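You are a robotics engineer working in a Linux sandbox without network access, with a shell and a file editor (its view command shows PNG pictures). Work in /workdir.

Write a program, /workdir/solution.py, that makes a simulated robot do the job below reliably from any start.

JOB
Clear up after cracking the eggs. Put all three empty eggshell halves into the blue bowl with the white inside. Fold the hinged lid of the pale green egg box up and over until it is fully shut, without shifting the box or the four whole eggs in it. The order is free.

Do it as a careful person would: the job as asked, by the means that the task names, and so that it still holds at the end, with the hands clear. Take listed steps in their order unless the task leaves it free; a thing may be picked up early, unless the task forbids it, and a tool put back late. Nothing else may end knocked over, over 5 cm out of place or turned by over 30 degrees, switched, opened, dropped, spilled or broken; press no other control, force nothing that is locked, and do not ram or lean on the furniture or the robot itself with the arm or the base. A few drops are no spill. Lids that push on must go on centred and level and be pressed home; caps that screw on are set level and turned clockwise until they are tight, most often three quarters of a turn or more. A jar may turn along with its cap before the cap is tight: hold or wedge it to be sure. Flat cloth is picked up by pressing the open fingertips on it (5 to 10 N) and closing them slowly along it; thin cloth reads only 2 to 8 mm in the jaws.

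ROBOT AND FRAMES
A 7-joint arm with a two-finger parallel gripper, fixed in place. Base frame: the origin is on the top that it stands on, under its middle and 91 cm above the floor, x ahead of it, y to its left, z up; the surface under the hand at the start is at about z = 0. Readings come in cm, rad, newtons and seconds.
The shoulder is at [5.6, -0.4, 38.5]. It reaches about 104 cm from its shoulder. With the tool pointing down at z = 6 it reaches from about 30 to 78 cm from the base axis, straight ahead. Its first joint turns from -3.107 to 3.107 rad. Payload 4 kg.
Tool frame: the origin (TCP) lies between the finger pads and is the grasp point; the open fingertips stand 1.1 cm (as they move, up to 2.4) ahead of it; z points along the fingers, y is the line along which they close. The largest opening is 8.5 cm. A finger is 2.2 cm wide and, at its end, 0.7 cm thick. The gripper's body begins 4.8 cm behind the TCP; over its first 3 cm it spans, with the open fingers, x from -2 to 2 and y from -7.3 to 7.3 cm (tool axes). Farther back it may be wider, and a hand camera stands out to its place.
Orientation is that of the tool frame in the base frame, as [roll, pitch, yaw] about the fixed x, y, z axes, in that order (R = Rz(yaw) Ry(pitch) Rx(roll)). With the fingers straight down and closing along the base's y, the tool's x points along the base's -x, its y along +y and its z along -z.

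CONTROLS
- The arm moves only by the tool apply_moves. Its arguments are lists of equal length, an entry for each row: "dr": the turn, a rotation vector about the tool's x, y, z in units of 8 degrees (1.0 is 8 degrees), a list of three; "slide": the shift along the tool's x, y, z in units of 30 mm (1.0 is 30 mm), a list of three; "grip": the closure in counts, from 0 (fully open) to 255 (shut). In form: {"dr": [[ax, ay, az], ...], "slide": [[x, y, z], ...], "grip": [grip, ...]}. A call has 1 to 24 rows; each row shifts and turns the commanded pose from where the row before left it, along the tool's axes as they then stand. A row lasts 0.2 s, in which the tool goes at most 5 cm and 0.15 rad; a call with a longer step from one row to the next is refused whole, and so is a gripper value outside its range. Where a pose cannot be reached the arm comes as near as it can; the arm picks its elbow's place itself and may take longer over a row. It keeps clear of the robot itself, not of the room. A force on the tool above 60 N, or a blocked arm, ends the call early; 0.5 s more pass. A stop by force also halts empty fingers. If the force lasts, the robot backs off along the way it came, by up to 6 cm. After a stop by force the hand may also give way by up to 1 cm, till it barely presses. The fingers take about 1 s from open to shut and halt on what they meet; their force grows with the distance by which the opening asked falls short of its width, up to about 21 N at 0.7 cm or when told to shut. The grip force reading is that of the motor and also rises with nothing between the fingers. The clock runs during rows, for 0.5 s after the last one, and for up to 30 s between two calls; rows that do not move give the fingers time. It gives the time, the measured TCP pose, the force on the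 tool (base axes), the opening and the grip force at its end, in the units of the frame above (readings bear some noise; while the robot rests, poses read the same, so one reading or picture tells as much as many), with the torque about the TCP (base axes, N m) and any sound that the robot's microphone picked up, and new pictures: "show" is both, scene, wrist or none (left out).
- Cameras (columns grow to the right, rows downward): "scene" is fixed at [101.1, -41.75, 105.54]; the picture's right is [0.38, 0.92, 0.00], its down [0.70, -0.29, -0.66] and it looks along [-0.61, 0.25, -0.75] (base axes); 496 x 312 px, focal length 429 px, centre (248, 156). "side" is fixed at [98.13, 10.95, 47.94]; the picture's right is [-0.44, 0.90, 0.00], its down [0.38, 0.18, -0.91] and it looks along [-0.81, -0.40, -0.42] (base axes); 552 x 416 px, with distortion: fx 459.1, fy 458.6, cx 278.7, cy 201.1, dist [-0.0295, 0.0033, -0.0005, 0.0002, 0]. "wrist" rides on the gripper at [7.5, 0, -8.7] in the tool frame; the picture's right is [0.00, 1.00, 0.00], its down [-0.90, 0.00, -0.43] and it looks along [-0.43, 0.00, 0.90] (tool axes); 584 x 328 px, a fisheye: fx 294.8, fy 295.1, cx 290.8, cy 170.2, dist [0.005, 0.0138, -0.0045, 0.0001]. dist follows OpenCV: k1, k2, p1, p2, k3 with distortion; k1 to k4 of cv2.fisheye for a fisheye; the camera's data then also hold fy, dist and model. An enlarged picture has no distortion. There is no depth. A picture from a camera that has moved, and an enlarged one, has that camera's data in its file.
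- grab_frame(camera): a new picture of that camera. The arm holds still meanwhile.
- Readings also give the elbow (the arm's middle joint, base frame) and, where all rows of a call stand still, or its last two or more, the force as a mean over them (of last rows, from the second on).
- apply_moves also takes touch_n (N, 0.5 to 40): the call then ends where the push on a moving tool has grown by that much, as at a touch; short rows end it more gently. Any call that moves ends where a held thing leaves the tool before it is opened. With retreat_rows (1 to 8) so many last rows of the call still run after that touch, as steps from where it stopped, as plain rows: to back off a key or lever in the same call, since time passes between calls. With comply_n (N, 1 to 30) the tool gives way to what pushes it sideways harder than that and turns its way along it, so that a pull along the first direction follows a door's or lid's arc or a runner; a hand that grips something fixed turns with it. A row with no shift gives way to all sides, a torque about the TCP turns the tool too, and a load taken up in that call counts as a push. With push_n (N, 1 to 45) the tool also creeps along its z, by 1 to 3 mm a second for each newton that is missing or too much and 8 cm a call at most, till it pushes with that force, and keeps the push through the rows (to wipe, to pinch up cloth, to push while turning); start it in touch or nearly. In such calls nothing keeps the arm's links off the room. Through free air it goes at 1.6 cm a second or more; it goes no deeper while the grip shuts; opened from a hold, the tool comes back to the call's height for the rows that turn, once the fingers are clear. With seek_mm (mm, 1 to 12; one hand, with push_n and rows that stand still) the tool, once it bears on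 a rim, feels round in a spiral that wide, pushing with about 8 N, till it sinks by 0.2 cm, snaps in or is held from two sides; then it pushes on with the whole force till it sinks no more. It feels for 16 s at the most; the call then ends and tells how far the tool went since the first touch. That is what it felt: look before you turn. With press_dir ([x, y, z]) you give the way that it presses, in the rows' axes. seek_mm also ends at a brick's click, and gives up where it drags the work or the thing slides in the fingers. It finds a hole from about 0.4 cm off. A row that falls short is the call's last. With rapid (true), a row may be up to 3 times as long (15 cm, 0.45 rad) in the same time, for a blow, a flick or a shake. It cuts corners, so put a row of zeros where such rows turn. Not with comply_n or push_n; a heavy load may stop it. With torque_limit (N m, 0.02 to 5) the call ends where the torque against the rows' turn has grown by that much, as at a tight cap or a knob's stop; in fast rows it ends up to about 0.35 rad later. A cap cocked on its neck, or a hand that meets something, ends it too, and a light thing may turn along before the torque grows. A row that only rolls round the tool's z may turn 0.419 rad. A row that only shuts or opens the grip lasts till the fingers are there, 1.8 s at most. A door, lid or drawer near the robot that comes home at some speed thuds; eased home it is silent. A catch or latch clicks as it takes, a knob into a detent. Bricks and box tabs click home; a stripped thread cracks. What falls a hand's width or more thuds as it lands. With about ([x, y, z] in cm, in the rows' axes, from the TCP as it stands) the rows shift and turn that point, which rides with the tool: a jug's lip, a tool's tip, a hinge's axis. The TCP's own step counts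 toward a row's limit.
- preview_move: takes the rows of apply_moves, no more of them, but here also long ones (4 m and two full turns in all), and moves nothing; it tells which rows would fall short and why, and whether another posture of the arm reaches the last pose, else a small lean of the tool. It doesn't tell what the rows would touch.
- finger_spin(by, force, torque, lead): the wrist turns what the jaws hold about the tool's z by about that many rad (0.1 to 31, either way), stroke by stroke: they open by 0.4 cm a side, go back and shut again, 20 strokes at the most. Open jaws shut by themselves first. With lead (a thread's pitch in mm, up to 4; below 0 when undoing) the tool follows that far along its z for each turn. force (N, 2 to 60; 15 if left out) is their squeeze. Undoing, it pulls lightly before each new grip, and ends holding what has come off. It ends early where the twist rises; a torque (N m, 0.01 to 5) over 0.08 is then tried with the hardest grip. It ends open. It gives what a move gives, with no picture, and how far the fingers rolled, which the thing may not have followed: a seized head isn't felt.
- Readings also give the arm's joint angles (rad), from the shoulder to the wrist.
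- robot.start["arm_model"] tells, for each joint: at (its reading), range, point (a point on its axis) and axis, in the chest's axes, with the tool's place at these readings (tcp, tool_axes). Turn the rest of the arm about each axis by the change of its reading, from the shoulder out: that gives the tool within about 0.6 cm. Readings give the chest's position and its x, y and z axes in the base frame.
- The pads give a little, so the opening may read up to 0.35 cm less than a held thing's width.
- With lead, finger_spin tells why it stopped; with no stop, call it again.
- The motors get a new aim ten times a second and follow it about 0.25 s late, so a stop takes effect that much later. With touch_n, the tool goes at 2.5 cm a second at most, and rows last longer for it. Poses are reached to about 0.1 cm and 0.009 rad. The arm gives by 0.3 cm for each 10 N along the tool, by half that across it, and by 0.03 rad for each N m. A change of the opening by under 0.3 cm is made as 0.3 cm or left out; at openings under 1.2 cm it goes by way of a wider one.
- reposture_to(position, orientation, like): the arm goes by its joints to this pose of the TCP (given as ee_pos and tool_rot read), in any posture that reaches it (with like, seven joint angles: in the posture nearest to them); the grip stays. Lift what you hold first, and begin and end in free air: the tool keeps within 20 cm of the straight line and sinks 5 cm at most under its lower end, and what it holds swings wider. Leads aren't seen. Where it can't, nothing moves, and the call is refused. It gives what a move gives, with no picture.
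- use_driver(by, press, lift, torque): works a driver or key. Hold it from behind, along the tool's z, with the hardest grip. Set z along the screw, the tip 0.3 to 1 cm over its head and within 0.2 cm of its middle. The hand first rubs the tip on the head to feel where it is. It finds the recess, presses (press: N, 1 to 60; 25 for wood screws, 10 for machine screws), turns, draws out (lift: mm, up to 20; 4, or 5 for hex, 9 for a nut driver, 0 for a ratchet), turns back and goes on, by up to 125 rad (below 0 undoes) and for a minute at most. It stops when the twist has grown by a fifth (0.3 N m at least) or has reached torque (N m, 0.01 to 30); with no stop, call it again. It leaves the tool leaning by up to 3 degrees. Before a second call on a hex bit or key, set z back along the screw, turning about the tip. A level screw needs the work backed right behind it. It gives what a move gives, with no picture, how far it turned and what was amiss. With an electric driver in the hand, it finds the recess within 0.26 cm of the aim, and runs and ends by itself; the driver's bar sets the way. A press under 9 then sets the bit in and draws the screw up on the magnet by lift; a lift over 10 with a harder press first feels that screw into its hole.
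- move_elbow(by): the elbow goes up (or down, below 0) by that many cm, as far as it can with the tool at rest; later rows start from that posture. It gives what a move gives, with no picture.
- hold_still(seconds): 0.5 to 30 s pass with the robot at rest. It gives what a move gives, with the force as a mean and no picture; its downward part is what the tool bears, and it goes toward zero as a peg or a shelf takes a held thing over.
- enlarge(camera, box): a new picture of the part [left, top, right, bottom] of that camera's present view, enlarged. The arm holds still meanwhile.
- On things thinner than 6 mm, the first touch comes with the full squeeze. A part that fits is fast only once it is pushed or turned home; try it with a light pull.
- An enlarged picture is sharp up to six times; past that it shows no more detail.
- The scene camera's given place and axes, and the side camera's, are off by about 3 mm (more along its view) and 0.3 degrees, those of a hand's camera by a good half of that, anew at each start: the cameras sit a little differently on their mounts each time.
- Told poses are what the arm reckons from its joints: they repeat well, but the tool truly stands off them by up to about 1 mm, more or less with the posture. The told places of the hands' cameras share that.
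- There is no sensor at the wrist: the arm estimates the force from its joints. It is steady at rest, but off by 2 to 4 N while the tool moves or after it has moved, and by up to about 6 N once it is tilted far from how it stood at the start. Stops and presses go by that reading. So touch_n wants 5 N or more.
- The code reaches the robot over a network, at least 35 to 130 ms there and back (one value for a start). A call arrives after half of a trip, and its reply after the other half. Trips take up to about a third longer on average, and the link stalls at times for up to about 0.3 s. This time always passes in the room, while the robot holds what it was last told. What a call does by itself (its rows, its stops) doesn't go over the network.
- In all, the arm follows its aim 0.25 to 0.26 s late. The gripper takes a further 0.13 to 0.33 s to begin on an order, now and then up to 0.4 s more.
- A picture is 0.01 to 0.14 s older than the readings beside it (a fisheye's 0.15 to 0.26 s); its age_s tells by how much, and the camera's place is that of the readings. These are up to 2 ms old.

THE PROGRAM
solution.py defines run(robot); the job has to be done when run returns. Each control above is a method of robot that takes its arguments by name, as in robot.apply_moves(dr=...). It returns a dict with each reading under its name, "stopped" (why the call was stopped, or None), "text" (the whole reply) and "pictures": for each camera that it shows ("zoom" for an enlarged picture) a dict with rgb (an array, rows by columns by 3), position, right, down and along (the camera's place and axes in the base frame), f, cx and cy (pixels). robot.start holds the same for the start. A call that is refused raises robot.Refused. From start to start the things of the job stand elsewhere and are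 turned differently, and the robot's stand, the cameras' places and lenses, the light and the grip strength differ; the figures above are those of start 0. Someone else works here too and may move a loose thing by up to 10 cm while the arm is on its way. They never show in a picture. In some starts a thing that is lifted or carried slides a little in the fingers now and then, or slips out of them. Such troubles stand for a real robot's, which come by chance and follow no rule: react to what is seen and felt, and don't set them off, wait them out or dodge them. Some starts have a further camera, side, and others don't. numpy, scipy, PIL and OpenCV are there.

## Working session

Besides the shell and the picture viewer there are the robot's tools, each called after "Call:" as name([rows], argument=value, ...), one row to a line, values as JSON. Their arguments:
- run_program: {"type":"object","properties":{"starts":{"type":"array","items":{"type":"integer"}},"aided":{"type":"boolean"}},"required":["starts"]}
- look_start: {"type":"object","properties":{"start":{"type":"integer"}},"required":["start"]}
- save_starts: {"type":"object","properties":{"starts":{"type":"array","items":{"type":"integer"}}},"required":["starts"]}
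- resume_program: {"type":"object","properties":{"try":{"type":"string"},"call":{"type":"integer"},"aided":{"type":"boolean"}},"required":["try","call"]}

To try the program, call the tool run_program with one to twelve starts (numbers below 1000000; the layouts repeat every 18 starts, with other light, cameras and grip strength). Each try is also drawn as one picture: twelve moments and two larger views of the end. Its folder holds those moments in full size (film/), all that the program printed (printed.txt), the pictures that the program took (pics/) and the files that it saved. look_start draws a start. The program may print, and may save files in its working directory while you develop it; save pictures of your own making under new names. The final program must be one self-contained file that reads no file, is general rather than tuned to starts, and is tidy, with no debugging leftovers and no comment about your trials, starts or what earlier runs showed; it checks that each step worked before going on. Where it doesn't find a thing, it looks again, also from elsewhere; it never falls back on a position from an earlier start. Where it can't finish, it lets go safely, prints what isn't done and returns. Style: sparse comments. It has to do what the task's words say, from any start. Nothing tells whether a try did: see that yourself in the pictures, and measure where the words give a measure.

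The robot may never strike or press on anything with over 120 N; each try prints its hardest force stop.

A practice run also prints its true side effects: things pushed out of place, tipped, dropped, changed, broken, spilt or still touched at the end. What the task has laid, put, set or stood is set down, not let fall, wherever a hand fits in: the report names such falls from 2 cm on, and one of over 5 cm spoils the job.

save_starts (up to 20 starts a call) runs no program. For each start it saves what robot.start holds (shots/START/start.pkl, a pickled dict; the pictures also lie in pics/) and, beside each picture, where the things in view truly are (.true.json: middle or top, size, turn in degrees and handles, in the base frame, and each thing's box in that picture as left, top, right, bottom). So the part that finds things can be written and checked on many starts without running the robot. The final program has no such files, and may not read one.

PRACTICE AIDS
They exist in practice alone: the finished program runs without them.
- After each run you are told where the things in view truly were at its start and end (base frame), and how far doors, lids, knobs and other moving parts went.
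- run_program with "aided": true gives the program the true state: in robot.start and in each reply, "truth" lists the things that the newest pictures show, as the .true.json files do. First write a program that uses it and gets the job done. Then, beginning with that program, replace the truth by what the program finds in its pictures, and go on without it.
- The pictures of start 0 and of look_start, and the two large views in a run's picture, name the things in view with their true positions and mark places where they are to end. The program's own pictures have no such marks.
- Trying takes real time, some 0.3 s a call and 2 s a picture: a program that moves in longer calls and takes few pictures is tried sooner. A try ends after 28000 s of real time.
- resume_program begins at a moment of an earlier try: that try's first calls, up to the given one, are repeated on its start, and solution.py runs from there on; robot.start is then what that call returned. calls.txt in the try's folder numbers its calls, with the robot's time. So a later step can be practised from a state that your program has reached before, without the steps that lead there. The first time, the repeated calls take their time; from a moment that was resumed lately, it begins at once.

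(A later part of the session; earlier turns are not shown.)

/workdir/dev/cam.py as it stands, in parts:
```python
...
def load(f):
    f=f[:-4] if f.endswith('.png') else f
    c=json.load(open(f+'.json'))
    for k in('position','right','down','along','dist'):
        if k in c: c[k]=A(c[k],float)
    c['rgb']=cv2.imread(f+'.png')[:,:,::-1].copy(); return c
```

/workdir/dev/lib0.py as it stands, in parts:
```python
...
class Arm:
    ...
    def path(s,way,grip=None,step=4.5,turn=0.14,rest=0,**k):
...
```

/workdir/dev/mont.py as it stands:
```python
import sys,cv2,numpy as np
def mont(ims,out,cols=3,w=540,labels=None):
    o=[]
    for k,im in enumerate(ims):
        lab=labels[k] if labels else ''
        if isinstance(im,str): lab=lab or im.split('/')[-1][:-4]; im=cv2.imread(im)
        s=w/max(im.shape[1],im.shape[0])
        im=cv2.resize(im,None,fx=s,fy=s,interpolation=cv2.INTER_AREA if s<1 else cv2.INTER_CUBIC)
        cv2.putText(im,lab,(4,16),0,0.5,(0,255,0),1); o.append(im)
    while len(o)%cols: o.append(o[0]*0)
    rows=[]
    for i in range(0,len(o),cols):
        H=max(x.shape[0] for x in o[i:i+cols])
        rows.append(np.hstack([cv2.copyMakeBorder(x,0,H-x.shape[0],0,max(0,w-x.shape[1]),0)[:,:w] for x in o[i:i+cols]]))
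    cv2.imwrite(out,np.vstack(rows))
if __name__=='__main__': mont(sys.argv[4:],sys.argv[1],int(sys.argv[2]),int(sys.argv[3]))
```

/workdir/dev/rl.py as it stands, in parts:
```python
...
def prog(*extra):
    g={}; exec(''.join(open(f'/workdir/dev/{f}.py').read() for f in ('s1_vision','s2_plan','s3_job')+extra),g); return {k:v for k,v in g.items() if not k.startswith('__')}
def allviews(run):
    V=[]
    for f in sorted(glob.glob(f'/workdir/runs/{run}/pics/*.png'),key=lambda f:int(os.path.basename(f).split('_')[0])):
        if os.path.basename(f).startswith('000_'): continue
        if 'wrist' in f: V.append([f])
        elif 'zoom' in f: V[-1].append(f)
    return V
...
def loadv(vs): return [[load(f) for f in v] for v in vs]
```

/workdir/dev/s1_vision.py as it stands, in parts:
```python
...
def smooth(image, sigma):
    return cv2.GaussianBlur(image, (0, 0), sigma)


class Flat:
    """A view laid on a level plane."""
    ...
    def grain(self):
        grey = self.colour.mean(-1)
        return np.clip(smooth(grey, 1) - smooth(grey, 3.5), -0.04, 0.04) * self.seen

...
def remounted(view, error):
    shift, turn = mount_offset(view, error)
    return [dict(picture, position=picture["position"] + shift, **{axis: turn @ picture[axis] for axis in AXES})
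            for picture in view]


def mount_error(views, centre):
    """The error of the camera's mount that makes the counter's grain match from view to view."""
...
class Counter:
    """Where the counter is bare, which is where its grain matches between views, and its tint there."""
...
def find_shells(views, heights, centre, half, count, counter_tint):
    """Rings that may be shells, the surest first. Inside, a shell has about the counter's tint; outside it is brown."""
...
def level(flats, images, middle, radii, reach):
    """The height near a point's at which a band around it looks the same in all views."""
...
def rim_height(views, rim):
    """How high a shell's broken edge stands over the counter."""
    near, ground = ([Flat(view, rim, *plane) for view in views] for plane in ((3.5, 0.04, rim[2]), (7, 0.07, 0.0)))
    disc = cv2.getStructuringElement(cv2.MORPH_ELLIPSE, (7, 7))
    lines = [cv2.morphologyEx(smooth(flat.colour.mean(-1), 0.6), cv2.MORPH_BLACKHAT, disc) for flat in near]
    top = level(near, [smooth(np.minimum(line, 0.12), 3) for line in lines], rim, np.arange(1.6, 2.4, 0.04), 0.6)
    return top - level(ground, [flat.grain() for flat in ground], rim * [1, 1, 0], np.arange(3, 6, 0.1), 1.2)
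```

Call:
run_program(starts=[7201,7204,7207,7210,7215,7217])

```text
start 7201: the program ran to its end; ended at 435 s after 390 calls; force stops 0; side effects: egg shell was pushed out of place; picture: runs/026_start7201/film.png
truly, at the start (base frame, cm): egg shell middle [46.3, -9.3, 3.7], turned 160.0 degrees; egg bowl middle [22.0, -32.0, 3.4], turned 180.0 degrees; egg shell middle [20.9, -16.3, 1.3], turned -81.0 degrees; egg shell middle [23.0, -8.4, 1.4], turned -8.0 degrees; egg box lid middle [39.8, -29.0, 4.1], turned to 150.0 degrees (shut 0.0, open 150.0); egg middle [53.5, -29.0, 3.2], turned -155.0 degrees; egg middle [48.5, -29.0, 3.1], turned -95.0 degrees; egg box middle [51.0, -29.0, 1.7], turned 90.0 degrees; egg middle [53.4, -34.1, 3.1], turned 85.0 degrees; egg middle [48.5, -34.1, 3.2], turned 144.0 degrees; cutting board middle [51.5, -1.2, 1.1], turned 178.0 degrees; waffle iron plug middle [76.5, -19.7, 6.2], turned 180.0 degrees; dishcloth middle [49.8, 5.1, 2.8], its own corners [[57.8, 12.1, 2.5], [42.8, 12.8, 2.5], [42.4, 12.2, 3.1], [57.5, 11.9, 3.1]], 53% lying open; waffle iron lid middle [55.0, 16.5, 19.5], turned to 122.0 degrees (shut 0.0, open 122.0); dial middle [52.0, -47.0, 4.8], turned to 0.0 degrees (shut 0.0, open 355.0); waffle iron cord middle [69.3, 2.4, 0.5]
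truly, at the end (base frame, cm): egg shell middle [23.7, -33.5, 2.2], turned 165.0 degrees; egg bowl middle [21.8, -31.8, 3.4], turned -178.0 degrees; egg shell middle [19.8, -32.6, 2.1], turned -36.0 degrees; egg box lid middle [51.0, -29.0, 5.9], turned to -0.0 degrees (shut 0.0, open 150.0); waffle iron lid middle [55.0, 16.5, 19.5], turned to 122.0 degrees (shut 0.0, open 122.0); dishcloth middle [49.8, 5.1, 2.8], its own corners [[57.8, 12.1, 2.5], [42.8, 12.8, 2.5], [42.4, 12.2, 3.1], [57.5, 11.9, 3.1]], 53% lying open; paper towel middle [32.9, 18.3, 0.0], its own corners [[38.5, 33.2, 0.0], [23.7, 31.2, 0.0], [27.3, 3.5, 0.0], [42.2, 5.5, 0.0]], 100% lying open; batter ladle middle [20.3, 18.5, 3.0], turned -90.0 degrees; cutting board middle [51.5, -1.2, 1.1], turned 178.0 degrees
truly, parts that move: egg box lid turns from 0 (shut) to 150 (open) degrees: 150 at the start, -0 to 150 on the way, -0 at the end; waffle iron lid turns from 0 (shut) to 122 (open) degrees: 122 at the start, 122 to 122 on the way, 122 at the end; dial turns from 0 (shut) to 355 (open) degrees: 0 at the start, 0 to 0 on the way, 0 at the end; cane syrup bottle flip lid turns from 0 (shut) to 150 (open) degrees: -0 at the start, -0 to -0 on the way, -0 at the end
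The shells are in the bowl and the egg box is shut.

start 7204: the program ran to its end; ended at 425 s after 388 calls; force stops 0; side effects: none; picture: runs/026_start7204/film.png
truly, at the start (base frame, cm): egg shell middle [36.7, -31.3, 3.7], turned -46.0 degrees; egg bowl middle [4.6, -32.6, 3.4], turned -48.0 degrees; egg shell middle [22.0, -18.8, 1.3], turned 52.0 degrees; egg shell middle [31.9, -16.5, 1.4], turned 61.0 degrees; egg box lid middle [14.7, -41.6, 4.1], turned to 150.0 degrees (shut 0.0, open 150.0); waffle iron lid middle [57.6, -20.2, 19.5], turned to 122.0 degrees (shut 0.0, open 122.0); dishcloth middle [45.9, -24.5, 2.8], its own corners [[56.5, -25.2, 2.5], [46.4, -14.1, 2.5], [45.7, -14.3, 3.1], [56.1, -25.2, 3.1]], 53% lying open; cutting board middle [42.6, -30.2, 1.1], turned 133.0 degrees; waffle iron cord middle [57.8, -40.2, 0.5]; waffle iron plug middle [47.2, -61.0, 6.2], turned 135.0 degrees; egg middle [24.4, -51.3, 3.2], turned 160.0 degrees; egg middle [20.9, -47.8, 3.1], turned -140.0 degrees; egg box middle [22.6, -49.5, 1.7], turned 45.0 degrees
truly, at the end (base frame, cm): egg shell middle [6.0, -30.8, 2.4], turned -139.0 degrees; egg bowl middle [4.6, -32.6, 3.4], turned -48.0 degrees; egg shell middle [2.0, -32.1, 2.1], turned 101.0 degrees; egg shell middle [5.5, -34.5, 2.3], turned -91.0 degrees; egg box lid middle [22.6, -49.5, 5.9], turned to -0.0 degrees (shut 0.0, open 150.0); batter ladle middle [34.5, 5.8, 3.0], turned -135.0 degrees; batter bowl middle [55.4, 17.9, 4.5], turned 135.0 degrees; paper towel middle [43.3, -3.2, 0.0], its own corners [[57.8, 3.3, 0.0], [45.9, 12.4, 0.0], [28.8, -9.8, 0.0], [40.8, -18.9, 0.0]], 100% lying open; waffle iron lid middle [57.6, -20.2, 19.5], turned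 to 122.0 degrees (shut 0.0, open 122.0)
truly, parts that move: egg box lid turns from 0 (shut) to 150 (open) degrees: 150 at the start, -0 to 150 on the way, -0 at the end; waffle iron lid turns from 0 (shut) to 122 (open) degrees: 122 at the start, 122 to 122 on the way, 122 at the end; cane syrup bottle flip lid turns from 0 (shut) to 150 (open) degrees: -0 at the start, -0 to -0 on the way, -0 at the end; dial turns from 0 (shut) to 355 (open) degrees: 0 at the start, 0 to 0 on the way, 0 at the end
The shells are in the bowl and the egg box is shut.

start 7207: the program ran to its end; ended at 430 s after 386 calls; force stops 0; side effects: none; picture: runs/026_start7207/film.png
truly, at the start (base frame, cm): egg shell middle [34.1, -44.9, 3.7], turned 49.0 degrees; egg bowl middle [0.0, -33.4, 3.4], turned -42.0 degrees; egg shell middle [5.3, -22.7, 1.3], turned -41.0 degrees; egg shell middle [18.1, -25.9, 1.4], turned 70.0 degrees; egg box lid middle [11.2, -45.2, 4.1], turned to 150.0 degrees (shut 0.0, open 150.0); waffle iron lid middle [54.1, -23.7, 19.5], turned to 122.0 degrees (shut 0.0, open 122.0); cutting board middle [39.1, -33.7, 1.1], turned 133.0 degrees; dishcloth middle [42.3, -28.1, 2.8], its own corners [[53.0, -28.8, 2.5], [42.8, -17.6, 2.5], [42.2, -17.8, 3.1], [52.6, -28.7, 3.1]], 53% lying open; egg middle [17.3, -51.3, 3.1], turned -140.0 degrees; egg middle [20.9, -54.8, 3.2], turned 160.0 degrees; egg box middle [19.1, -53.0, 1.7], turned 45.0 degrees; egg middle [13.7, -54.8, 3.2], turned 99.0 degrees; egg middle [17.3, -58.3, 3.1], turned 40.0 degrees; waffle iron plug middle [43.7, -64.5, 6.2], turned 135.0 degrees; waffle iron cord middle [54.2, -43.7, 0.5]
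truly, at the end (base frame, cm): egg shell middle [1.7, -31.5, 2.3], turned 7.0 degrees; egg bowl middle [0.0, -33.4, 3.4], turned -42.0 degrees; egg shell middle [-2.5, -32.8, 2.2], turned 57.0 degrees; egg shell middle [0.8, -35.9, 2.3], turned -98.0 degrees; egg box lid middle [19.1, -53.1, 5.9], turned to -0.0 degrees (shut 0.0, open 150.0); batter bowl middle [51.8, 14.4, 4.5], turned 135.0 degrees; batter ladle middle [31.0, 2.3, 3.0], turned -135.0 degrees; paper towel middle [39.8, -6.8, 0.0], its own corners [[54.2, -0.2, 0.0], [42.3, 8.9, 0.0], [25.3, -13.3, 0.0], [37.2, -22.4, 0.0]], 100% lying open; waffle iron lid middle [54.1, -23.7, 19.5], turned to 122.0 degrees (shut 0.0, open 122.0)
truly, parts that move: egg box lid turns from 0 (shut) to 150 (open) degrees: 150 at the start, -0 to 150 on the way, -0 at the end; waffle iron lid turns from 0 (shut) to 122 (open) degrees: 122 at the start, 122 to 122 on the way, 122 at the end; cane syrup bottle flip lid turns from 0 (shut) to 150 (open) degrees: -0 at the start, -0 to -0 on the way, -0 at the end; dial turns from 0 (shut) to 355 (open) degrees: 0 at the start, 0 to 0 on the way, 0 at the end
The shells are in the bowl and the egg box is shut.

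start 7210: the program ran to its end; ended at 450 s after 384 calls; force stops 0; side effects: none; picture: runs/026_start7210/film.png
truly, at the start (base frame, cm): egg shell middle [44.4, -5.4, 3.7], turned -100.0 degrees; egg bowl middle [22.0, -32.0, 3.4], turned 180.0 degrees; egg shell middle [16.0, 0.8, 1.3], turned -136.0 degrees; egg shell middle [24.2, -17.7, 1.4], turned 132.0 degrees; egg box lid middle [39.8, -29.0, 4.1], turned to 150.0 degrees (shut 0.0, open 150.0); egg middle [48.5, -29.0, 3.1], turned -95.0 degrees; egg middle [53.5, -29.0, 3.2], turned -155.0 degrees; egg middle [48.5, -34.1, 3.2], turned 144.0 degrees; egg box middle [51.0, -29.0, 1.7], turned 90.0 degrees; egg middle [53.4, -34.1, 3.1], turned 85.0 degrees; dial middle [52.0, -47.0, 4.8], turned to 0.0 degrees (shut 0.0, open 355.0); waffle iron plug middle [76.5, -19.7, 6.2], turned 180.0 degrees; cutting board middle [51.5, -1.2, 1.1], turned 178.0 degrees; kitchen timer middle [52.0, -47.0, 1.7], turned -150.0 degrees; measuring jug middle [34.0, -50.0, 7.3], turned 20.0 degrees; cane syrup bottle flip lid middle [20.4, -47.0, 17.1], turned to -0.0 degrees (shut 0.0, open 150.0)
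truly, at the end (base frame, cm): egg shell middle [22.4, -29.6, 2.3], turned 146.0 degrees; egg bowl middle [22.0, -32.0, 3.4], turned 180.0 degrees; egg shell middle [20.2, -33.1, 2.1], turned -133.0 degrees; egg shell middle [23.9, -33.6, 2.2], turned -112.0 degrees; egg box lid middle [51.0, -29.1, 5.9], turned to -0.0 degrees (shut 0.0, open 150.0); waffle iron lid middle [55.0, 16.5, 19.5], turned to 122.0 degrees (shut 0.0, open 122.0); dishcloth middle [49.8, 5.1, 2.8], its own corners [[57.8, 12.1, 2.5], [42.8, 12.8, 2.5], [42.4, 12.2, 3.1], [57.5, 11.9, 3.1]], 53% lying open; paper towel middle [32.9, 18.3, 0.0], its own corners [[38.5, 33.2, 0.0], [23.7, 31.2, 0.0], [27.3, 3.5, 0.0], [42.2, 5.5, 0.0]], 100% lying open; batter ladle middle [20.3, 18.5, 3.0], turned -90.0 degrees; cutting board middle [51.5, -1.2, 1.1], turned 178.0 degrees
truly, parts that move: egg box lid turns from 0 (shut) to 150 (open) degrees: 150 at the start, -0 to 150 on the way, -0 at the end; dial turns from 0 (shut) to 355 (open) degrees: 0 at the start, 0 to 0 on the way, 0 at the end; cane syrup bottle flip lid turns from 0 (shut) to 150 (open) degrees: -0 at the start, -0 to -0 on the way, -0 at the end; waffle iron lid turns from 0 (shut) to 122 (open) degrees: 122 at the start, 122 to 122 on the way, 122 at the end
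The shells are in the bowl and the egg box is shut.

start 7215: the program ran to its end; ended at 416 s after 384 calls; force stops 0; side effects: none; picture: runs/026_start7215/film.png
truly, at the start (base frame, cm): egg shell middle [48.3, -8.8, 3.7], turned 93.0 degrees; egg bowl middle [17.0, -32.0, 3.4], turned 180.0 degrees; egg shell middle [13.7, -10.9, 1.3], turned 109.0 degrees; egg shell middle [30.2, -18.4, 1.4], turned 138.0 degrees; egg box lid middle [34.8, -29.0, 4.1], turned to 150.0 degrees (shut 0.0, open 150.0); cane syrup bottle flip lid middle [15.4, -47.0, 17.1], turned to -0.0 degrees (shut 0.0, open 150.0); cane syrup bottle middle [15.5, -47.0, 8.3], turned -100.0 degrees; measuring jug middle [29.0, -50.0, 7.3], turned 20.0 degrees; kitchen roll middle [19.0, -64.0, 11.5], turned 180.0 degrees; egg middle [43.5, -34.1, 3.2], turned 144.0 degrees; dial middle [47.0, -47.0, 4.8], turned to 0.0 degrees (shut 0.0, open 355.0); egg middle [43.5, -29.0, 3.1], turned -95.0 degrees; lid middle [44.0, -65.0, 9.5], turned -170.0 degrees; kitchen timer middle [47.0, -47.0, 1.7], turned -150.0 degrees; egg middle [48.4, -34.1, 3.1], turned 85.0 degrees; egg box middle [46.0, -29.0, 1.7], turned 90.0 degrees
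truly, at the end (base frame, cm): egg shell middle [17.3, -29.8, 2.3], turned 9.0 degrees; egg bowl middle [17.0, -32.0, 3.4], turned 180.0 degrees; egg shell middle [15.4, -33.3, 2.1], turned 170.0 degrees; egg shell middle [19.2, -33.2, 2.3], turned 1.0 degrees; egg box lid middle [46.0, -29.0, 5.9], turned to -0.0 degrees (shut 0.0, open 150.0); cane syrup bottle flip lid middle [15.4, -47.0, 17.1], turned to -0.0 degrees (shut 0.0, open 150.0); cane syrup bottle middle [15.5, -47.0, 8.3], turned -100.0 degrees
truly, parts that move: egg box lid turns from 0 (shut) to 150 (open) degrees: 150 at the start, -0 to 150 on the way, -0 at the end; cane syrup bottle flip lid turns from 0 (shut) to 150 (open) degrees: -0 at the start, -0 to -0 on the way, -0 at the end; dial turns from 0 (shut) to 355 (open) degrees: 0 at the start, 0 to 0 on the way, 0 at the end; waffle iron lid turns from 0 (shut) to 122 (open) degrees: 122 at the start, 122 to 122 on the way, 122 at the end
The shells are in the bowl and the egg box is shut.

start 7217: the program ran to its end; ended at 437 s after 387 calls; force stops 0; side effects: none; picture: runs/026_start7217/film.png
truly, at the start (base frame, cm): egg shell middle [46.1, -2.2, 3.7], turned -125.0 degrees; egg bowl middle [16.6, -23.1, 3.4], turned -24.0 degrees; egg shell middle [36.5, -13.2, 1.3], turned 64.0 degrees; egg shell middle [32.7, -0.9, 1.4], turned 19.0 degrees; egg box lid middle [39.9, -24.0, 4.1], turned to 150.0 degrees (shut 0.0, open 150.0); cane syrup bottle flip lid middle [20.5, -42.0, 17.1], turned to -0.0 degrees (shut 0.0, open 150.0); measuring jug middle [34.0, -45.0, 7.3], turned 20.0 degrees; egg middle [48.5, -29.1, 3.2], turned 144.0 degrees; dial middle [52.0, -42.0, 4.8], turned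 to 0.0 degrees (shut 0.0, open 355.0); egg middle [48.5, -24.0, 3.1], turned -95.0 degrees; cane syrup bottle middle [20.5, -42.0, 8.3], turned -100.0 degrees; egg middle [53.5, -29.0, 3.1], turned 85.0 degrees; egg middle [53.5, -24.0, 3.2], turned -155.0 degrees; egg box middle [51.0, -24.0, 1.7], turned 90.0 degrees; kitchen timer middle [52.0, -42.0, 1.7], turned -150.0 degrees; lid middle [49.0, -60.0, 9.5], turned -170.0 degrees
truly, at the end (base frame, cm): egg shell middle [15.3, -21.4, 2.3], turned 171.0 degrees; egg bowl middle [16.6, -23.1, 3.4], turned -24.0 degrees; egg shell middle [15.9, -25.7, 2.2], turned -160.0 degrees; egg shell middle [19.0, -23.1, 2.2], turned -120.0 degrees; egg box lid middle [51.0, -24.0, 5.9], turned to -0.0 degrees (shut 0.0, open 150.0); waffle iron lid middle [55.0, 21.5, 19.5], turned to 122.0 degrees (shut 0.0, open 122.0); dishcloth middle [49.8, 10.1, 2.8], its own corners [[57.8, 17.1, 2.5], [42.8, 17.8, 2.5], [42.4, 17.2, 3.1], [57.5, 16.9, 3.1]], 53% lying open; paper towel middle [32.9, 23.3, 0.0], its own corners [[38.5, 38.2, 0.0], [23.6, 36.2, 0.0], [27.3, 8.5, 0.0], [42.2, 10.5, 0.0]], 100% lying open; cutting board middle [51.5, 3.8, 1.1], turned 178.0 degrees; batter ladle middle [20.3, 23.5, 3.0], turned -90.0 degrees
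truly, parts that move: egg box lid turns from 0 (shut) to 150 (open) degrees: 150 at the start, -0 to 150 on the way, -0 at the end; cane syrup bottle flip lid turns from 0 (shut) to 150 (open) degrees: -0 at the start, -0 to -0 on the way, -0 at the end; dial turns from 0 (shut) to 355 (open) degrees: 0 at the start, 0 to 0 on the way, 0 at the end; waffle iron lid turns from 0 (shut) to 122 (open) degrees: 122 at the start, 122 to 122 on the way, 122 at the end
The shells are in the bowl and the egg box is shut.
```

```bash
cd /workdir; cp solution.py dev/final_026.py; ls runs/026_start7201 runs/026_start7201/film; head -c 1500 runs/026_start7201/calls.txt; echo; grep -n "apply_moves\|reposture" runs/026_start7201/calls.txt | cut -c1-200 | tail -120
```

```text
runs/026_start7201:
calls.txt
film
film.png
pics
printed.txt
solution.py

runs/026_start7201/film:
00_0s.png
01_25s.png
02_45s.png
03_82s.png
04_101s.png
05_127s.png
06_168s.png
07_214s.png
08_255s.png
09_312s.png
10_373s.png
11_435s.png
1 2.1 s apply_moves
2 11.1 s reposture_to
3 11.9 s apply_moves
4 14.7 s reposture_to
5 15.8 s hold_still
6 15.8 s grab_frame
7 15.9 s enlarge
8 15.9 s enlarge
9 16.0 s enlarge
10 19.6 s reposture_to
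11 20.6 s hold_still
12 20.6 s grab_frame
13 20.7 s enlarge
14 20.7 s enlarge
15 20.8 s enlarge
16 24.4 s reposture_to
17 25.4 s hold_still
18 25.4 s grab_frame
19 25.5 s enlarge
20 25.5 s enlarge
21 25.6 s enlarge
22 29.2 s reposture_to
23 30.2 s hold_still
24 30.2 s grab_frame
25 30.3 s enlarge
26 30.4 s enlarge
27 30.4 s enlarge
28 34.0 s reposture_to
29 35.0 s hold_still
30 35.1 s grab_frame
31 35.1 s enlarge
32 35.2 s enlarge
33 35.2 s enlarge
34 38.8 s reposture_to
35 39.9 s hold_still
36 39.9 s grab_frame
37 39.9 s enlarge
38 40.0 s enlarge
39 40.0 s enlarge
40 43.6 s reposture_to
41 44.7 s hold_still
42 44.7 s grab_frame
43 44.8 s enlarge
44 44.8 s enlarge
45 44.9 s enlarge
46 48.4 s reposture_to
47 49.5 s hold_still
48 49.5 s grab_frame
49 49.6 s enlarge
50 49.6 s enlarge
51 49.7 s enlarge
52 71.4 s reposture_to
53 72.5 s hold_still
54 72.5 s grab_frame
55 72.5 s enlarge
56 74.1 s reposture_to
57 75.2 s hold_still
58 75.2 s grab_frame
59 75.3 s enlarge
60 76.9 s reposture_to
61 78.0 s hold_still
62 78.0 s grab_frame
63 78.1 s enlarge
64 79.7 s reposture_to
65 80.7 s hold_still
66 80.8 s grab_frame
67 80.8 s enlarge
68 82.4 s reposture_to
69 83.5 s hold_still
70 83.5 s grab_frame
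71 83.5 s enlarge
72 85.8 s reposture_to
73 86.8 s hold_still
74 86.8 s grab_frame
75 86.9 s e
10:10 19.6 s reposture_to
16:16 24.4 s reposture_to
22:22 29.2 s reposture_to
28:28 34.0 s reposture_to
34:34 38.8 s reposture_to
40:40 43.6 s reposture_to
46:46 48.4 s reposture_to
52:52 71.4 s reposture_to
56:56 74.1 s reposture_to
60:60 76.9 s reposture_to
64:64 79.7 s reposture_to
68:68 82.4 s reposture_to
72:72 85.8 s reposture_to
76:76 88.5 s reposture_to
80:80 91.9 s reposture_to
84:84 95.8 s reposture_to
88:88 100.0 s reposture_to
92:92 103.6 s reposture_to
96:96 106.3 s reposture_to
100:100 108.8 s reposture_to
104:104 111.6 s reposture_to
108:108 114.7 s reposture_to
112:112 118.3 s reposture_to
113:113 120.3 s apply_moves
114:114 127.5 s reposture_to
115:115 128.8 s apply_moves
119:119 135.4 s apply_moves
120:120 141.4 s apply_moves
121:121 147.2 s apply_moves
122:122 150.1 s apply_moves
123:123 152.0 s apply_moves
124:124 159.0 s reposture_to
125:125 161.1 s apply_moves
126:126 164.1 s reposture_to
132:132 166.9 s reposture_to
138:138 169.7 s reposture_to
144:144 172.4 s reposture_to
150:150 175.2 s reposture_to
156:156 178.2 s reposture_to
162:162 180.9 s reposture_to
168:168 183.8 s reposture_to
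174:174 202.2 s reposture_to
175:175 203.6 s apply_moves
176:176 205.9 s reposture_to
177:177 206.8 s apply_moves
181:181 208.7 s apply_moves
182:182 212.7 s apply_moves
183:183 214.5 s apply_moves
184:184 216.0 s apply_moves
185:185 220.8 s reposture_to
189:189 223.3 s apply_moves
190:190 227.6 s apply_moves
191:191 228.3 s apply_moves
192:192 229.6 s apply_moves
193:193 230.3 s apply_moves
194:194 231.5 s apply_moves
195:195 233.2 s apply_moves
196:196 236.2 s reposture_to
197:197 237.7 s apply_moves
198:198 240.7 s reposture_to
204:204 243.6 s reposture_to
210:210 246.2 s reposture_to
216:216 249.2 s reposture_to
222:222 252.0 s reposture_to
228:228 254.8 s reposture_to
234:234 257.6 s reposture_to
240:240 260.4 s reposture_to
246:246 277.4 s reposture_to
247:247 278.8 s apply_moves
248:248 280.4 s reposture_to
249:249 281.6 s apply_moves
253:253 283.5 s apply_moves
254:254 287.4 s apply_moves
255:255 289.3 s apply_moves
256:256 291.2 s apply_moves
257:257 295.3 s reposture_to
261:261 297.8 s apply_moves
262:262 302.2 s apply_moves
263:263 302.9 s apply_moves
264:264 304.1 s apply_moves
265:265 305.8 s apply_moves
266:266 310.4 s reposture_to
267:267 311.9 s apply_moves
268:268 314.6 s reposture_to
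274:274 317.4 s reposture_to
280:280 320.1 s reposture_to
286:286 323.1 s reposture_to
292:292 325.9 s reposture_to
298:298 328.7 s reposture_to
304:304 331.5 s reposture_to
310:310 334.3 s reposture_to
316:316 350.6 s reposture_to
317:317 351.8 s apply_moves
318:318 353.5 s reposture_to
319:319 354.7 s apply_moves
323:323 356.6 s apply_moves
324:324 360.5 s apply_moves
325:325 362.4 s apply_moves
326:326 364.2 s apply_moves
327:327 372.8 s reposture_to
331:331 375.3 s apply_moves
332:332 378.8 s apply_moves
333:333 379.6 s apply_moves
334:334 381.6 s apply_moves
335:335 382.4 s apply_moves
336:336 383.7 s apply_moves
337:337 384.5 s apply_moves
338:338 385.6 s apply_moves
339:339 387.2 s apply_moves
340:340 395.4 s reposture_to
341:341 396.8 s apply_moves
342:342 399.7 s reposture_to
348:348 402.6 s reposture_to
354:354 405.3 s reposture_to
360:360 408.3 s reposture_to
366:366 411.1 s reposture_to
372:372 413.9 s reposture_to
378:378 416.7 s reposture_to
384:384 419.5 s reposture_to
390:390 434.6 s reposture_to
```

View /workdir/runs/026_start7201/film.png

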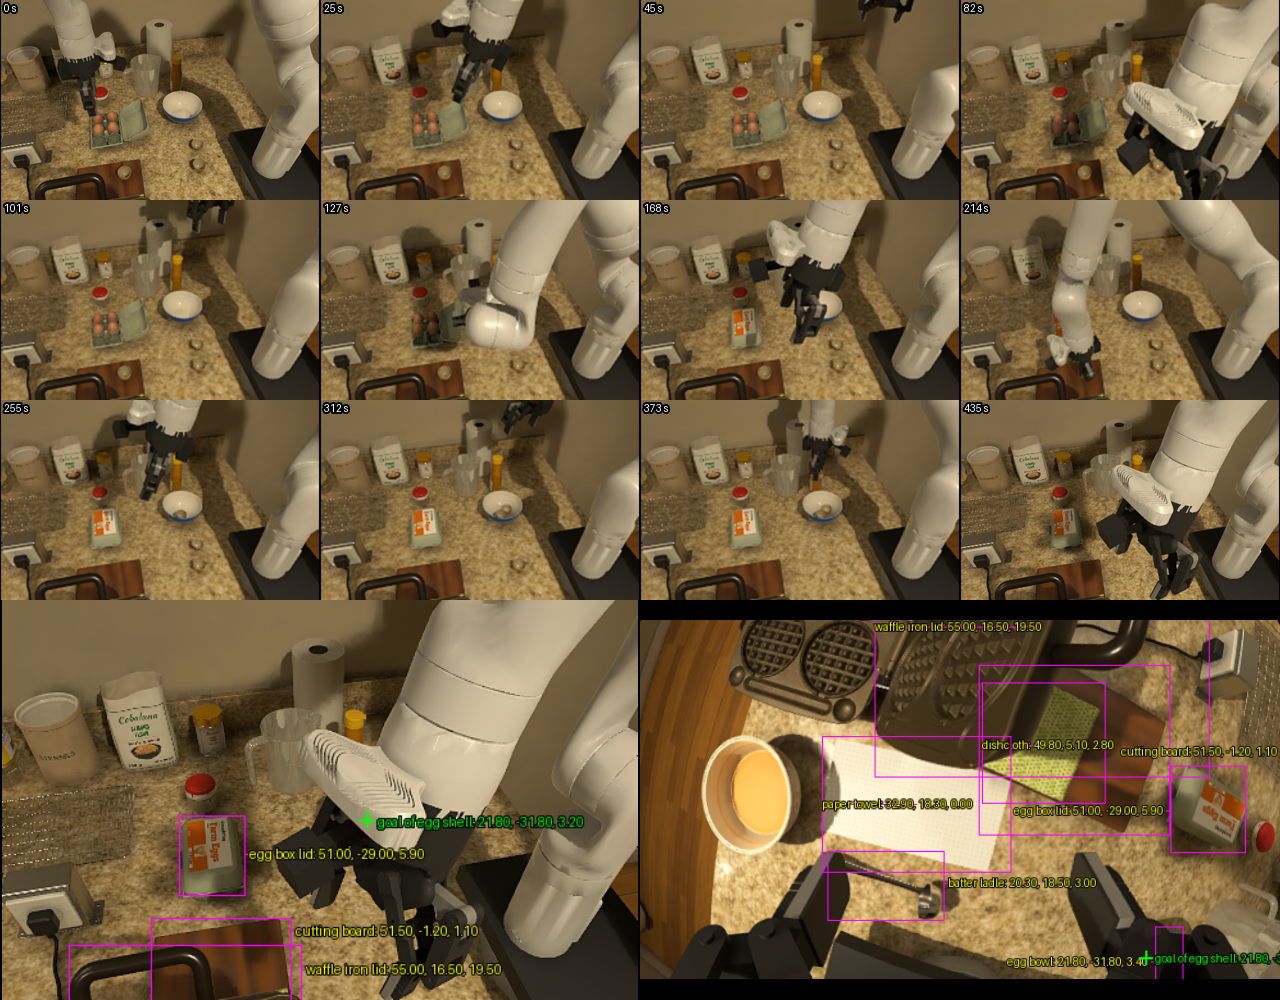

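```bash
cd /workdir/dev; cat t6.py | head -60; cat cam.py; cat truth.py; cat > t21.py <<'EOF'
from rl import *
globals().update(prog())
run=sys.argv[1]
V=allviews(run)
print([len(v) for v in V])
S=loadv(V[:8]); e=mount_error(S,(24,-18)); print(e)
S=[remounted(v,e) for v in S]
c=Counter(S,(24,-18),46)
R=find_shells(S,np.arange(1.4,6),(24,-18),46,30,c.tint)
print([(r.middle,round(float(r.score),2)) for r in R[:6]])
for k in range(3):
    W=[remounted(v,e) for v in loadv(V[8+5*k:13+5*k])]
    r=find_shells(W,np.arange(1.4,6),R[k].middle,3.5,3,c.tint)
    print(r[0].middle,r[0].score,rim_height(W,r[0].middle))
EOF
python t21.py 026_start7201
```

```text
from rl import *
import cv2,truth,pickle
from multiprocessing import Pool
globals().update(prog())
def level(flats,images,points,reach):
    def alike(z):
        g=np.array([f.read(im,points+np.float32(z*UP)).ravel() for f,im in zip(flats,images)])
        g-=g.mean(1,keepdims=True); g/=np.linalg.norm(g,axis=1,keepdims=True)+1e-6
        return ((g@g.T).sum()-len(g))/len(g)/(len(g)-1)
    z=climb(lambda tr:[alike(t[0]) for t in tr],np.zeros(1),(reach,),21)[0]
    return z,alike(z)
def annulus(c,radii): return np.array([c+r*heading(np.arange(0,360,1.5)) for r in radii],np.float32)
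def job(run):
    s=int(run.split('start')[1])
    T={t['size'][2]:np.array(t['centre']) for t in truth.things(s) if t['name']=='egg shell'}
    res={}
    for k,vs,_ in looks(run):
        if k!='inspect': continue
        V=loadv(vs); z=V[2][-1]
        h=min(T,key=lambda h:np.linalg.norm(project(z,T[h])-292)); c=T[h].copy(); c[2]=2.6
        out=[]
        for idx in ((0,1,2,3,4),(0,2,4)):
            W=[V[i] for i in idx]
            near=[Flat(v,c,3.5,0.04,c[2]) for v in W]
            m=climb(lambda tr: sum(f.follows(tr[:,None]+circle(2.0)) for f in near),c,(.5,.5,1),9)
            G=[Flat(v,c,7,0.07,0.0) for v in W]
            z0,q=level(G,[(smooth(f.colour.mean(-1),1.2)-smooth(f.colour.mean(-1),4)).clip(-.04,.04) for f in G],annulus(c*[1,1,0],np.arange(3,6,.1)),1.2)
            grey=[f.colour.mean(-1) for f in near]
            ridge=[np.minimum(cv2.morphologyEx(smooth(g,.6),cv2.MORPH_BLACKHAT,cv2.getStructuringElement(2,(7,7))),.12) for g in grey]
            r=[m[2]-z0]
            for sg in (1.5,3):
                z1,q1=level(near,[smooth(x,sg) for x in ridge],annulus(m,np.arange(1.6,2.4,.04)),.6)
                r.append(m[2]+z1-z0)
            # ridge circle fit
            sm=[smooth(x,2.5) for x in ridge]
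            m2=climb(lambda tr: sum(f.read(x,tr[:,None]+circle(1.98)).mean(-1) for f,x in zip(near,sm)),m,(.2,.2,.5),9)
            r.append(m2[2]-z0)
            out+=r+[q]
        res[h]=np.array(out)
    return run,res
runs=[os.path.basename(d) for d in sorted(glob.glob('/workdir/runs/021_*'))]
R=Pool(2).map(job,runs)
for run,res in R: print(run[4:],res[2.7],res[2.9])
A=np.array([r[2.7] for _,r in R]);B=np.array([r[2.9] for _,r in R])
print('diff',(B-A).mean(0),'sd',(B-A).std(0),'min',(B-A).min(0)); print(A.std(0),B.std(0))
import json,cv2,numpy as np,sys
sys.path.insert(0,'/workdir/dev')
from lib0 import *
def load(f):
    f=f[:-4] if f.endswith('.png') else f
    c=json.load(open(f+'.json'))
    for k in('position','right','down','along','dist'):
        if k in c: c[k]=A(c[k],float)
    c['rgb']=cv2.imread(f+'.png')[:,:,::-1].copy(); return c
import json,pickle,glob,numpy as np
def things(s):
    out=[]
    for f in sorted(glob.glob(f'/workdir/shots/{s}/pics/*.true.json')):
        for t in json.load(open(f))['things']:
            if not any(o['name']==t['name'] and o['centre']==t['centre'] for o in out): out.append(t)
    return out
def start(s): return pickle.load(open(f'/workdir/shots/{s}/start.pkl','rb'))
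if __name__=='__main__':
  for s in range(18):
    d=start(s)
    print('==',s,d['ee_pos'],d['tool_rot'],list(d['pictures']), d['pictures']['scene']['position'], d['pictures']['scene']['rgb'].shape,d['pictures']['wrist']['rgb'].shape, d['pictures']['wrist']['f'])
    for t in sorted(things(s),key=lambda t:t['name']):
        if t['name'] in('egg','dial','cane syrup bottle flip lid'): continue
        print('  ',t['name'],t['centre'],t.get('size',''),t.get('yaw',''),t.get('tilt',''),t.get('foot_top_z',''),*( [t['handles'],t['axis'],t['pivot'],t['now'],t['shut_open']] if 'pivot' in t else []))
[4, 4, 4, 4, 4, 4, 4, 4, 2, 2, 2, 2, 2, 2, 2, 2, 2, 2, 2, 2, 2, 2, 2, 2, 4, 4, 4, 4, 4, 4, 4, 4, 2, 2, 4, 4, 4, 4, 4, 4, 4, 4, 2, 2, 4, 4, 4, 4, 4, 4, 4, 4, 2, 2, 4, 4, 4, 4, 4, 4, 4, 4]
[-0.02 -0.12  0.37 -0.06 -0.06  0.04]
[(array([46.52, -9.47,  5.25]), 0.95), (array([22.91, -8.54,  2.86]), 0.83), (array([ 48.46, -34.26,   3.92]), 0.83), (array([ 20.91, -16.4 ,   2.75]), 0.8), (array([ 48.49, -29.17,   4.11]), 0.8), (array([ 53.59, -29.15,   3.86]), 0.77)]
[46.53 -9.49  5.26] 0.9687493475278218 3.438500000000001
[22.94 -8.5   2.81] 0.8139678819974263 2.8395
[ 47.48 -34.34   5.36] 0.39615915258725487 4.162500000000001
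```

```bash
cd /workdir/dev; sed -i 's/R\[k\].middle,3.5/R[(0,1,3)[k]].middle,3.5/' t21.py; cat >> t21.py <<'EOF'
    rim=r[0].middle
    near, ground = ([Flat(view, rim, *plane) for view in W] for plane in ((3.5, 0.04, rim[2]), (7, 0.07, 0.0)))
    disc = cv2.getStructuringElement(cv2.MORPH_ELLIPSE, (7, 7))
    lines = [cv2.morphologyEx(smooth(flat.colour.mean(-1), 0.6), cv2.MORPH_BLACKHAT, disc) for flat in near]
    top = level(near, [smooth(np.minimum(line, 0.12), 3) for line in lines], rim, np.arange(1.6, 2.4, 0.04), 0.6)
    print('top',top,'ground',level(ground, [flat.grain() for flat in ground], rim * [1, 1, 0], np.arange(3, 6, 0.1), 1.2))
    if k: cv2.imwrite(f'n{k}.png',np.vstack([np.hstack([np.clip((np.exp(f.colour)-8)*1.5,0,255)[...,::-1] for f in near]),np.hstack([np.dstack([np.clip(l/.12*255,0,255)]*3) for l in lines])]).astype(np.uint8))
cv2.imwrite('v.png',cv2.resize(np.vstack([cv2.imread('n1.png'),cv2.imread('n2.png')]),None,fx=1.4,fy=1.4))
EOF
python t21.py 026_start7201
```

```text
[4, 4, 4, 4, 4, 4, 4, 4, 2, 2, 2, 2, 2, 2, 2, 2, 2, 2, 2, 2, 2, 2, 2, 2, 4, 4, 4, 4, 4, 4, 4, 4, 2, 2, 4, 4, 4, 4, 4, 4, 4, 4, 2, 2, 4, 4, 4, 4, 4, 4, 4, 4, 2, 2, 4, 4, 4, 4, 4, 4, 4, 4]
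[-0.02 -0.12  0.37 -0.06 -0.06  0.04]
[(array([46.52, -9.47,  5.25]), 0.95), (array([22.91, -8.54,  2.86]), 0.83), (array([ 48.46, -34.26,   3.92]), 0.83), (array([ 20.91, -16.4 ,   2.75]), 0.8), (array([ 48.49, -29.17,   4.11]), 0.8), (array([ 53.59, -29.15,   3.86]), 0.77)]
[46.53 -9.49  5.26] 0.9687493475278218 3.438500000000001
top 5.298500000000001 ground 1.8599999999999999
[22.94 -8.5   2.81] 0.8139678819974263 2.8395
top 2.7375000000000003 ground -0.1019999999999999
[ 20.93 -16.37   2.65] 0.8030016620953878 2.5959999999999996
top 2.506 ground -0.08999999999999991
```

View /workdir/dev/v.png

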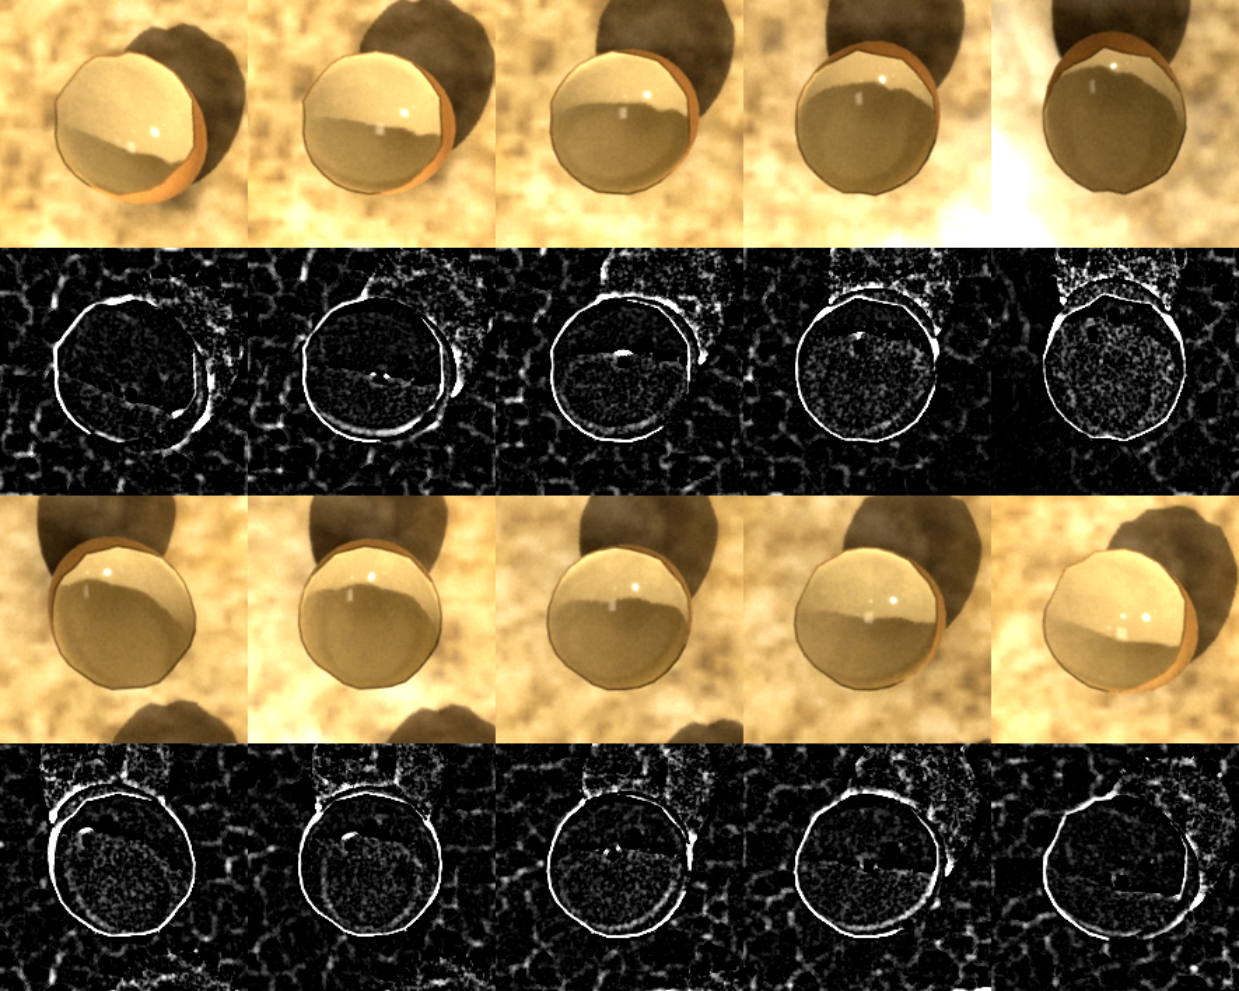

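```bash
cd /workdir/dev; cat > t22.py <<'EOF'
from rl import *
globals().update(prog())
run=sys.argv[1]
V=allviews(run)
for v in V:
    if len(v)==2:
        z=load(v[1]); 
        ray=z['along']+z['right']*(z['rgb'].shape[1]/2-z['cx'])/z['f']+z['down']*(z['rgb'].shape[0]/2-z['cy'])/z['f']
        p=z['position']+ray*(2.7-z['position'][2])/ray[2]
        print(os.path.basename(v[1]),z['position'],p)
EOF
python t22.py 026_start7201; cd ../runs/026_start7201; python ../../dev/mont.py ../../dev/v.png 2 640 film/08_255s.png film/09_312s.png film/10_373s.png film/11_435s.png
```

```text
062_zoom.png [ 28.73 -30.46  49.04] [47.78 -8.27  2.7 ]
066_zoom.png [ 37.78 -20.82  49.06] [47.54 -8.86  2.7 ]
071_zoom.png [42.92 -8.76 49.04] [46.89 -9.63  2.7 ]
075_zoom.png [43.66  4.51 49.01] [ 47.1  -10.46   2.7 ]
080_zoom.png [39.76 17.1  49.08] [ 47.21 -11.14   2.7 ]
084_zoom.png [42.91  8.68 49.05] [23.34 -8.51  2.7 ]
089_zoom.png [43.65 -4.52 49.07] [23.28 -8.66  2.7 ]
093_zoom.png [ 39.83 -17.19  49.1 ] [23.22 -8.75  2.7 ]
098_zoom.png [ 31.92 -27.72  49.1 ] [23.2  -8.81  2.7 ]
103_zoom.png [ 20.89 -34.93  49.08] [23.12 -8.83  2.7 ]
107_zoom.png [  7.47 -37.98  49.05] [ 21.05 -16.75   2.7 ]
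112_zoom.png [ 20.34 -35.24  49.03] [ 21.17 -16.74   2.7 ]
116_zoom.png [ 31.48 -28.13  49.09] [ 21.15 -16.6    2.7 ]
120_zoom.png [ 39.56 -17.73  49.02] [ 21.22 -16.67   2.7 ]
125_zoom.png [43.6  -5.19 49.04] [ 21.29 -16.58   2.7 ]
133_zoom.png [ 36.   -13.81  21.47] [ 48.23 -28.17   2.7 ]
201_zoom.png [53.73 -7.33 23.53] [46.15 -9.61  2.7 ]
210_zoom.png [ 20.23 -37.25  29.8 ] [ 21.83 -32.64   2.7 ]
278_zoom.png [ 28.45 -21.83  19.97] [ 21.54 -16.79   2.7 ]
287_zoom.png [ 26.97 -31.4   29.75] [ 22.23 -32.34   2.7 ]
352_zoom.png [ 32.9  -13.68  19.07] [23.62 -8.85  2.7 ]
361_zoom.png [ 17.56 -29.55  29.75] [ 21.68 -32.15   2.7 ]
```

View /workdir/dev/v.png

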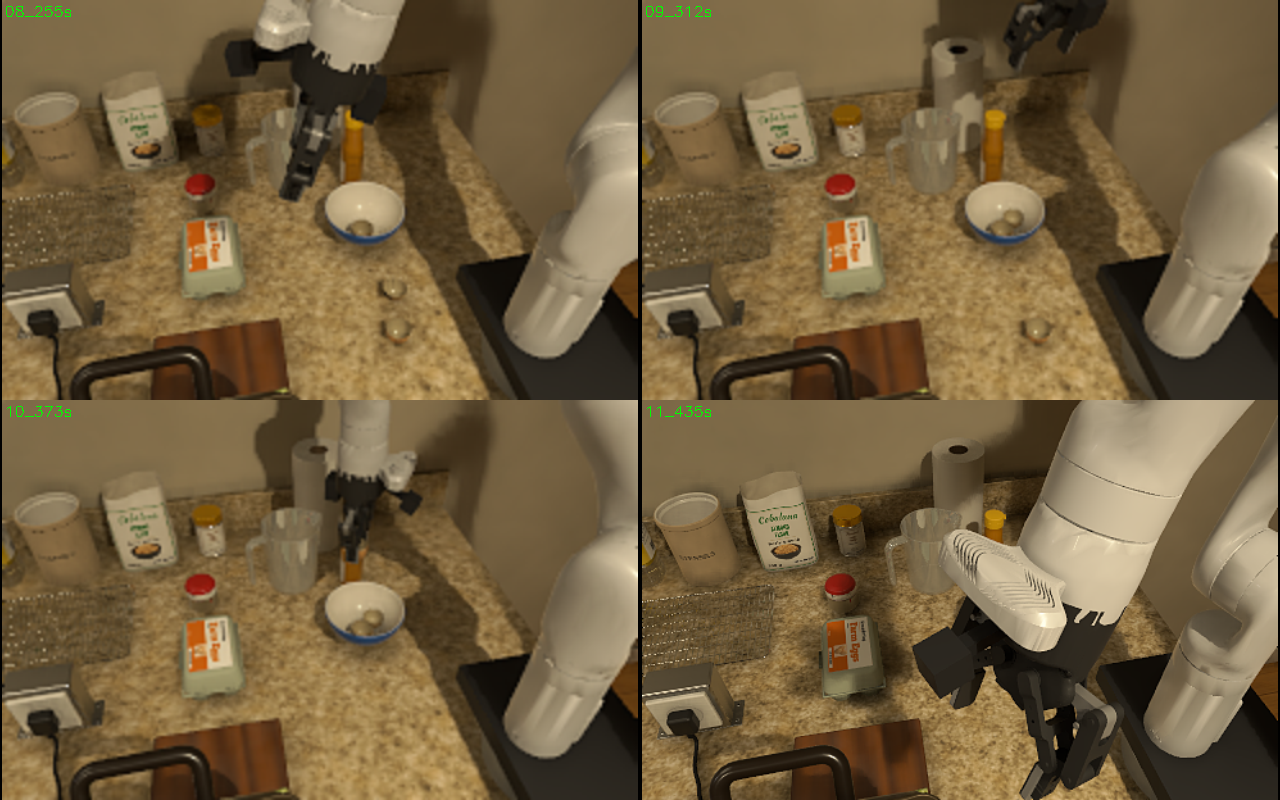

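```bash
cd /workdir/dev; cat > t23.py <<'EOF'
from rl import *
globals().update(prog())
run=sys.argv[1]; c=np.array([float(x) for x in sys.argv[2].split(',')]+[2.6])
V=allviews(run); W=[v for v in V if len(v)==4]; S=[W[i:i+8] for i in range(0,len(W),8)]
rows=[]
for s in S[-2:]:
    F=[Flat(v,c,8.5,0.055,2.6) for v in loadv(s[1:5])]
    rows.append(np.hstack([np.clip((np.exp(f.colour)-8),0,255)[::-1,:,::-1] for f in F]))
    if s is S[-2]:
        z=[v for v in V if len(v)==2][-1]
        f=Flat(loadv([z])[0],c,8.5,0.055,2.6); r=np.zeros_like(rows[0]); r[:,:f.colour.shape[1]]=np.clip((np.exp(f.colour)-8),0,255)[::-1,:,::-1]; 
        w=cv2.resize(cv2.imread(z[0]),(550,309)); r[:309,400:950]=w; rows.append(r)
cv2.imwrite('v.png',np.vstack(rows).astype(np.uint8))
EOF
python t23.py 026_start7201 22,-32
```

```text
(no output)
```

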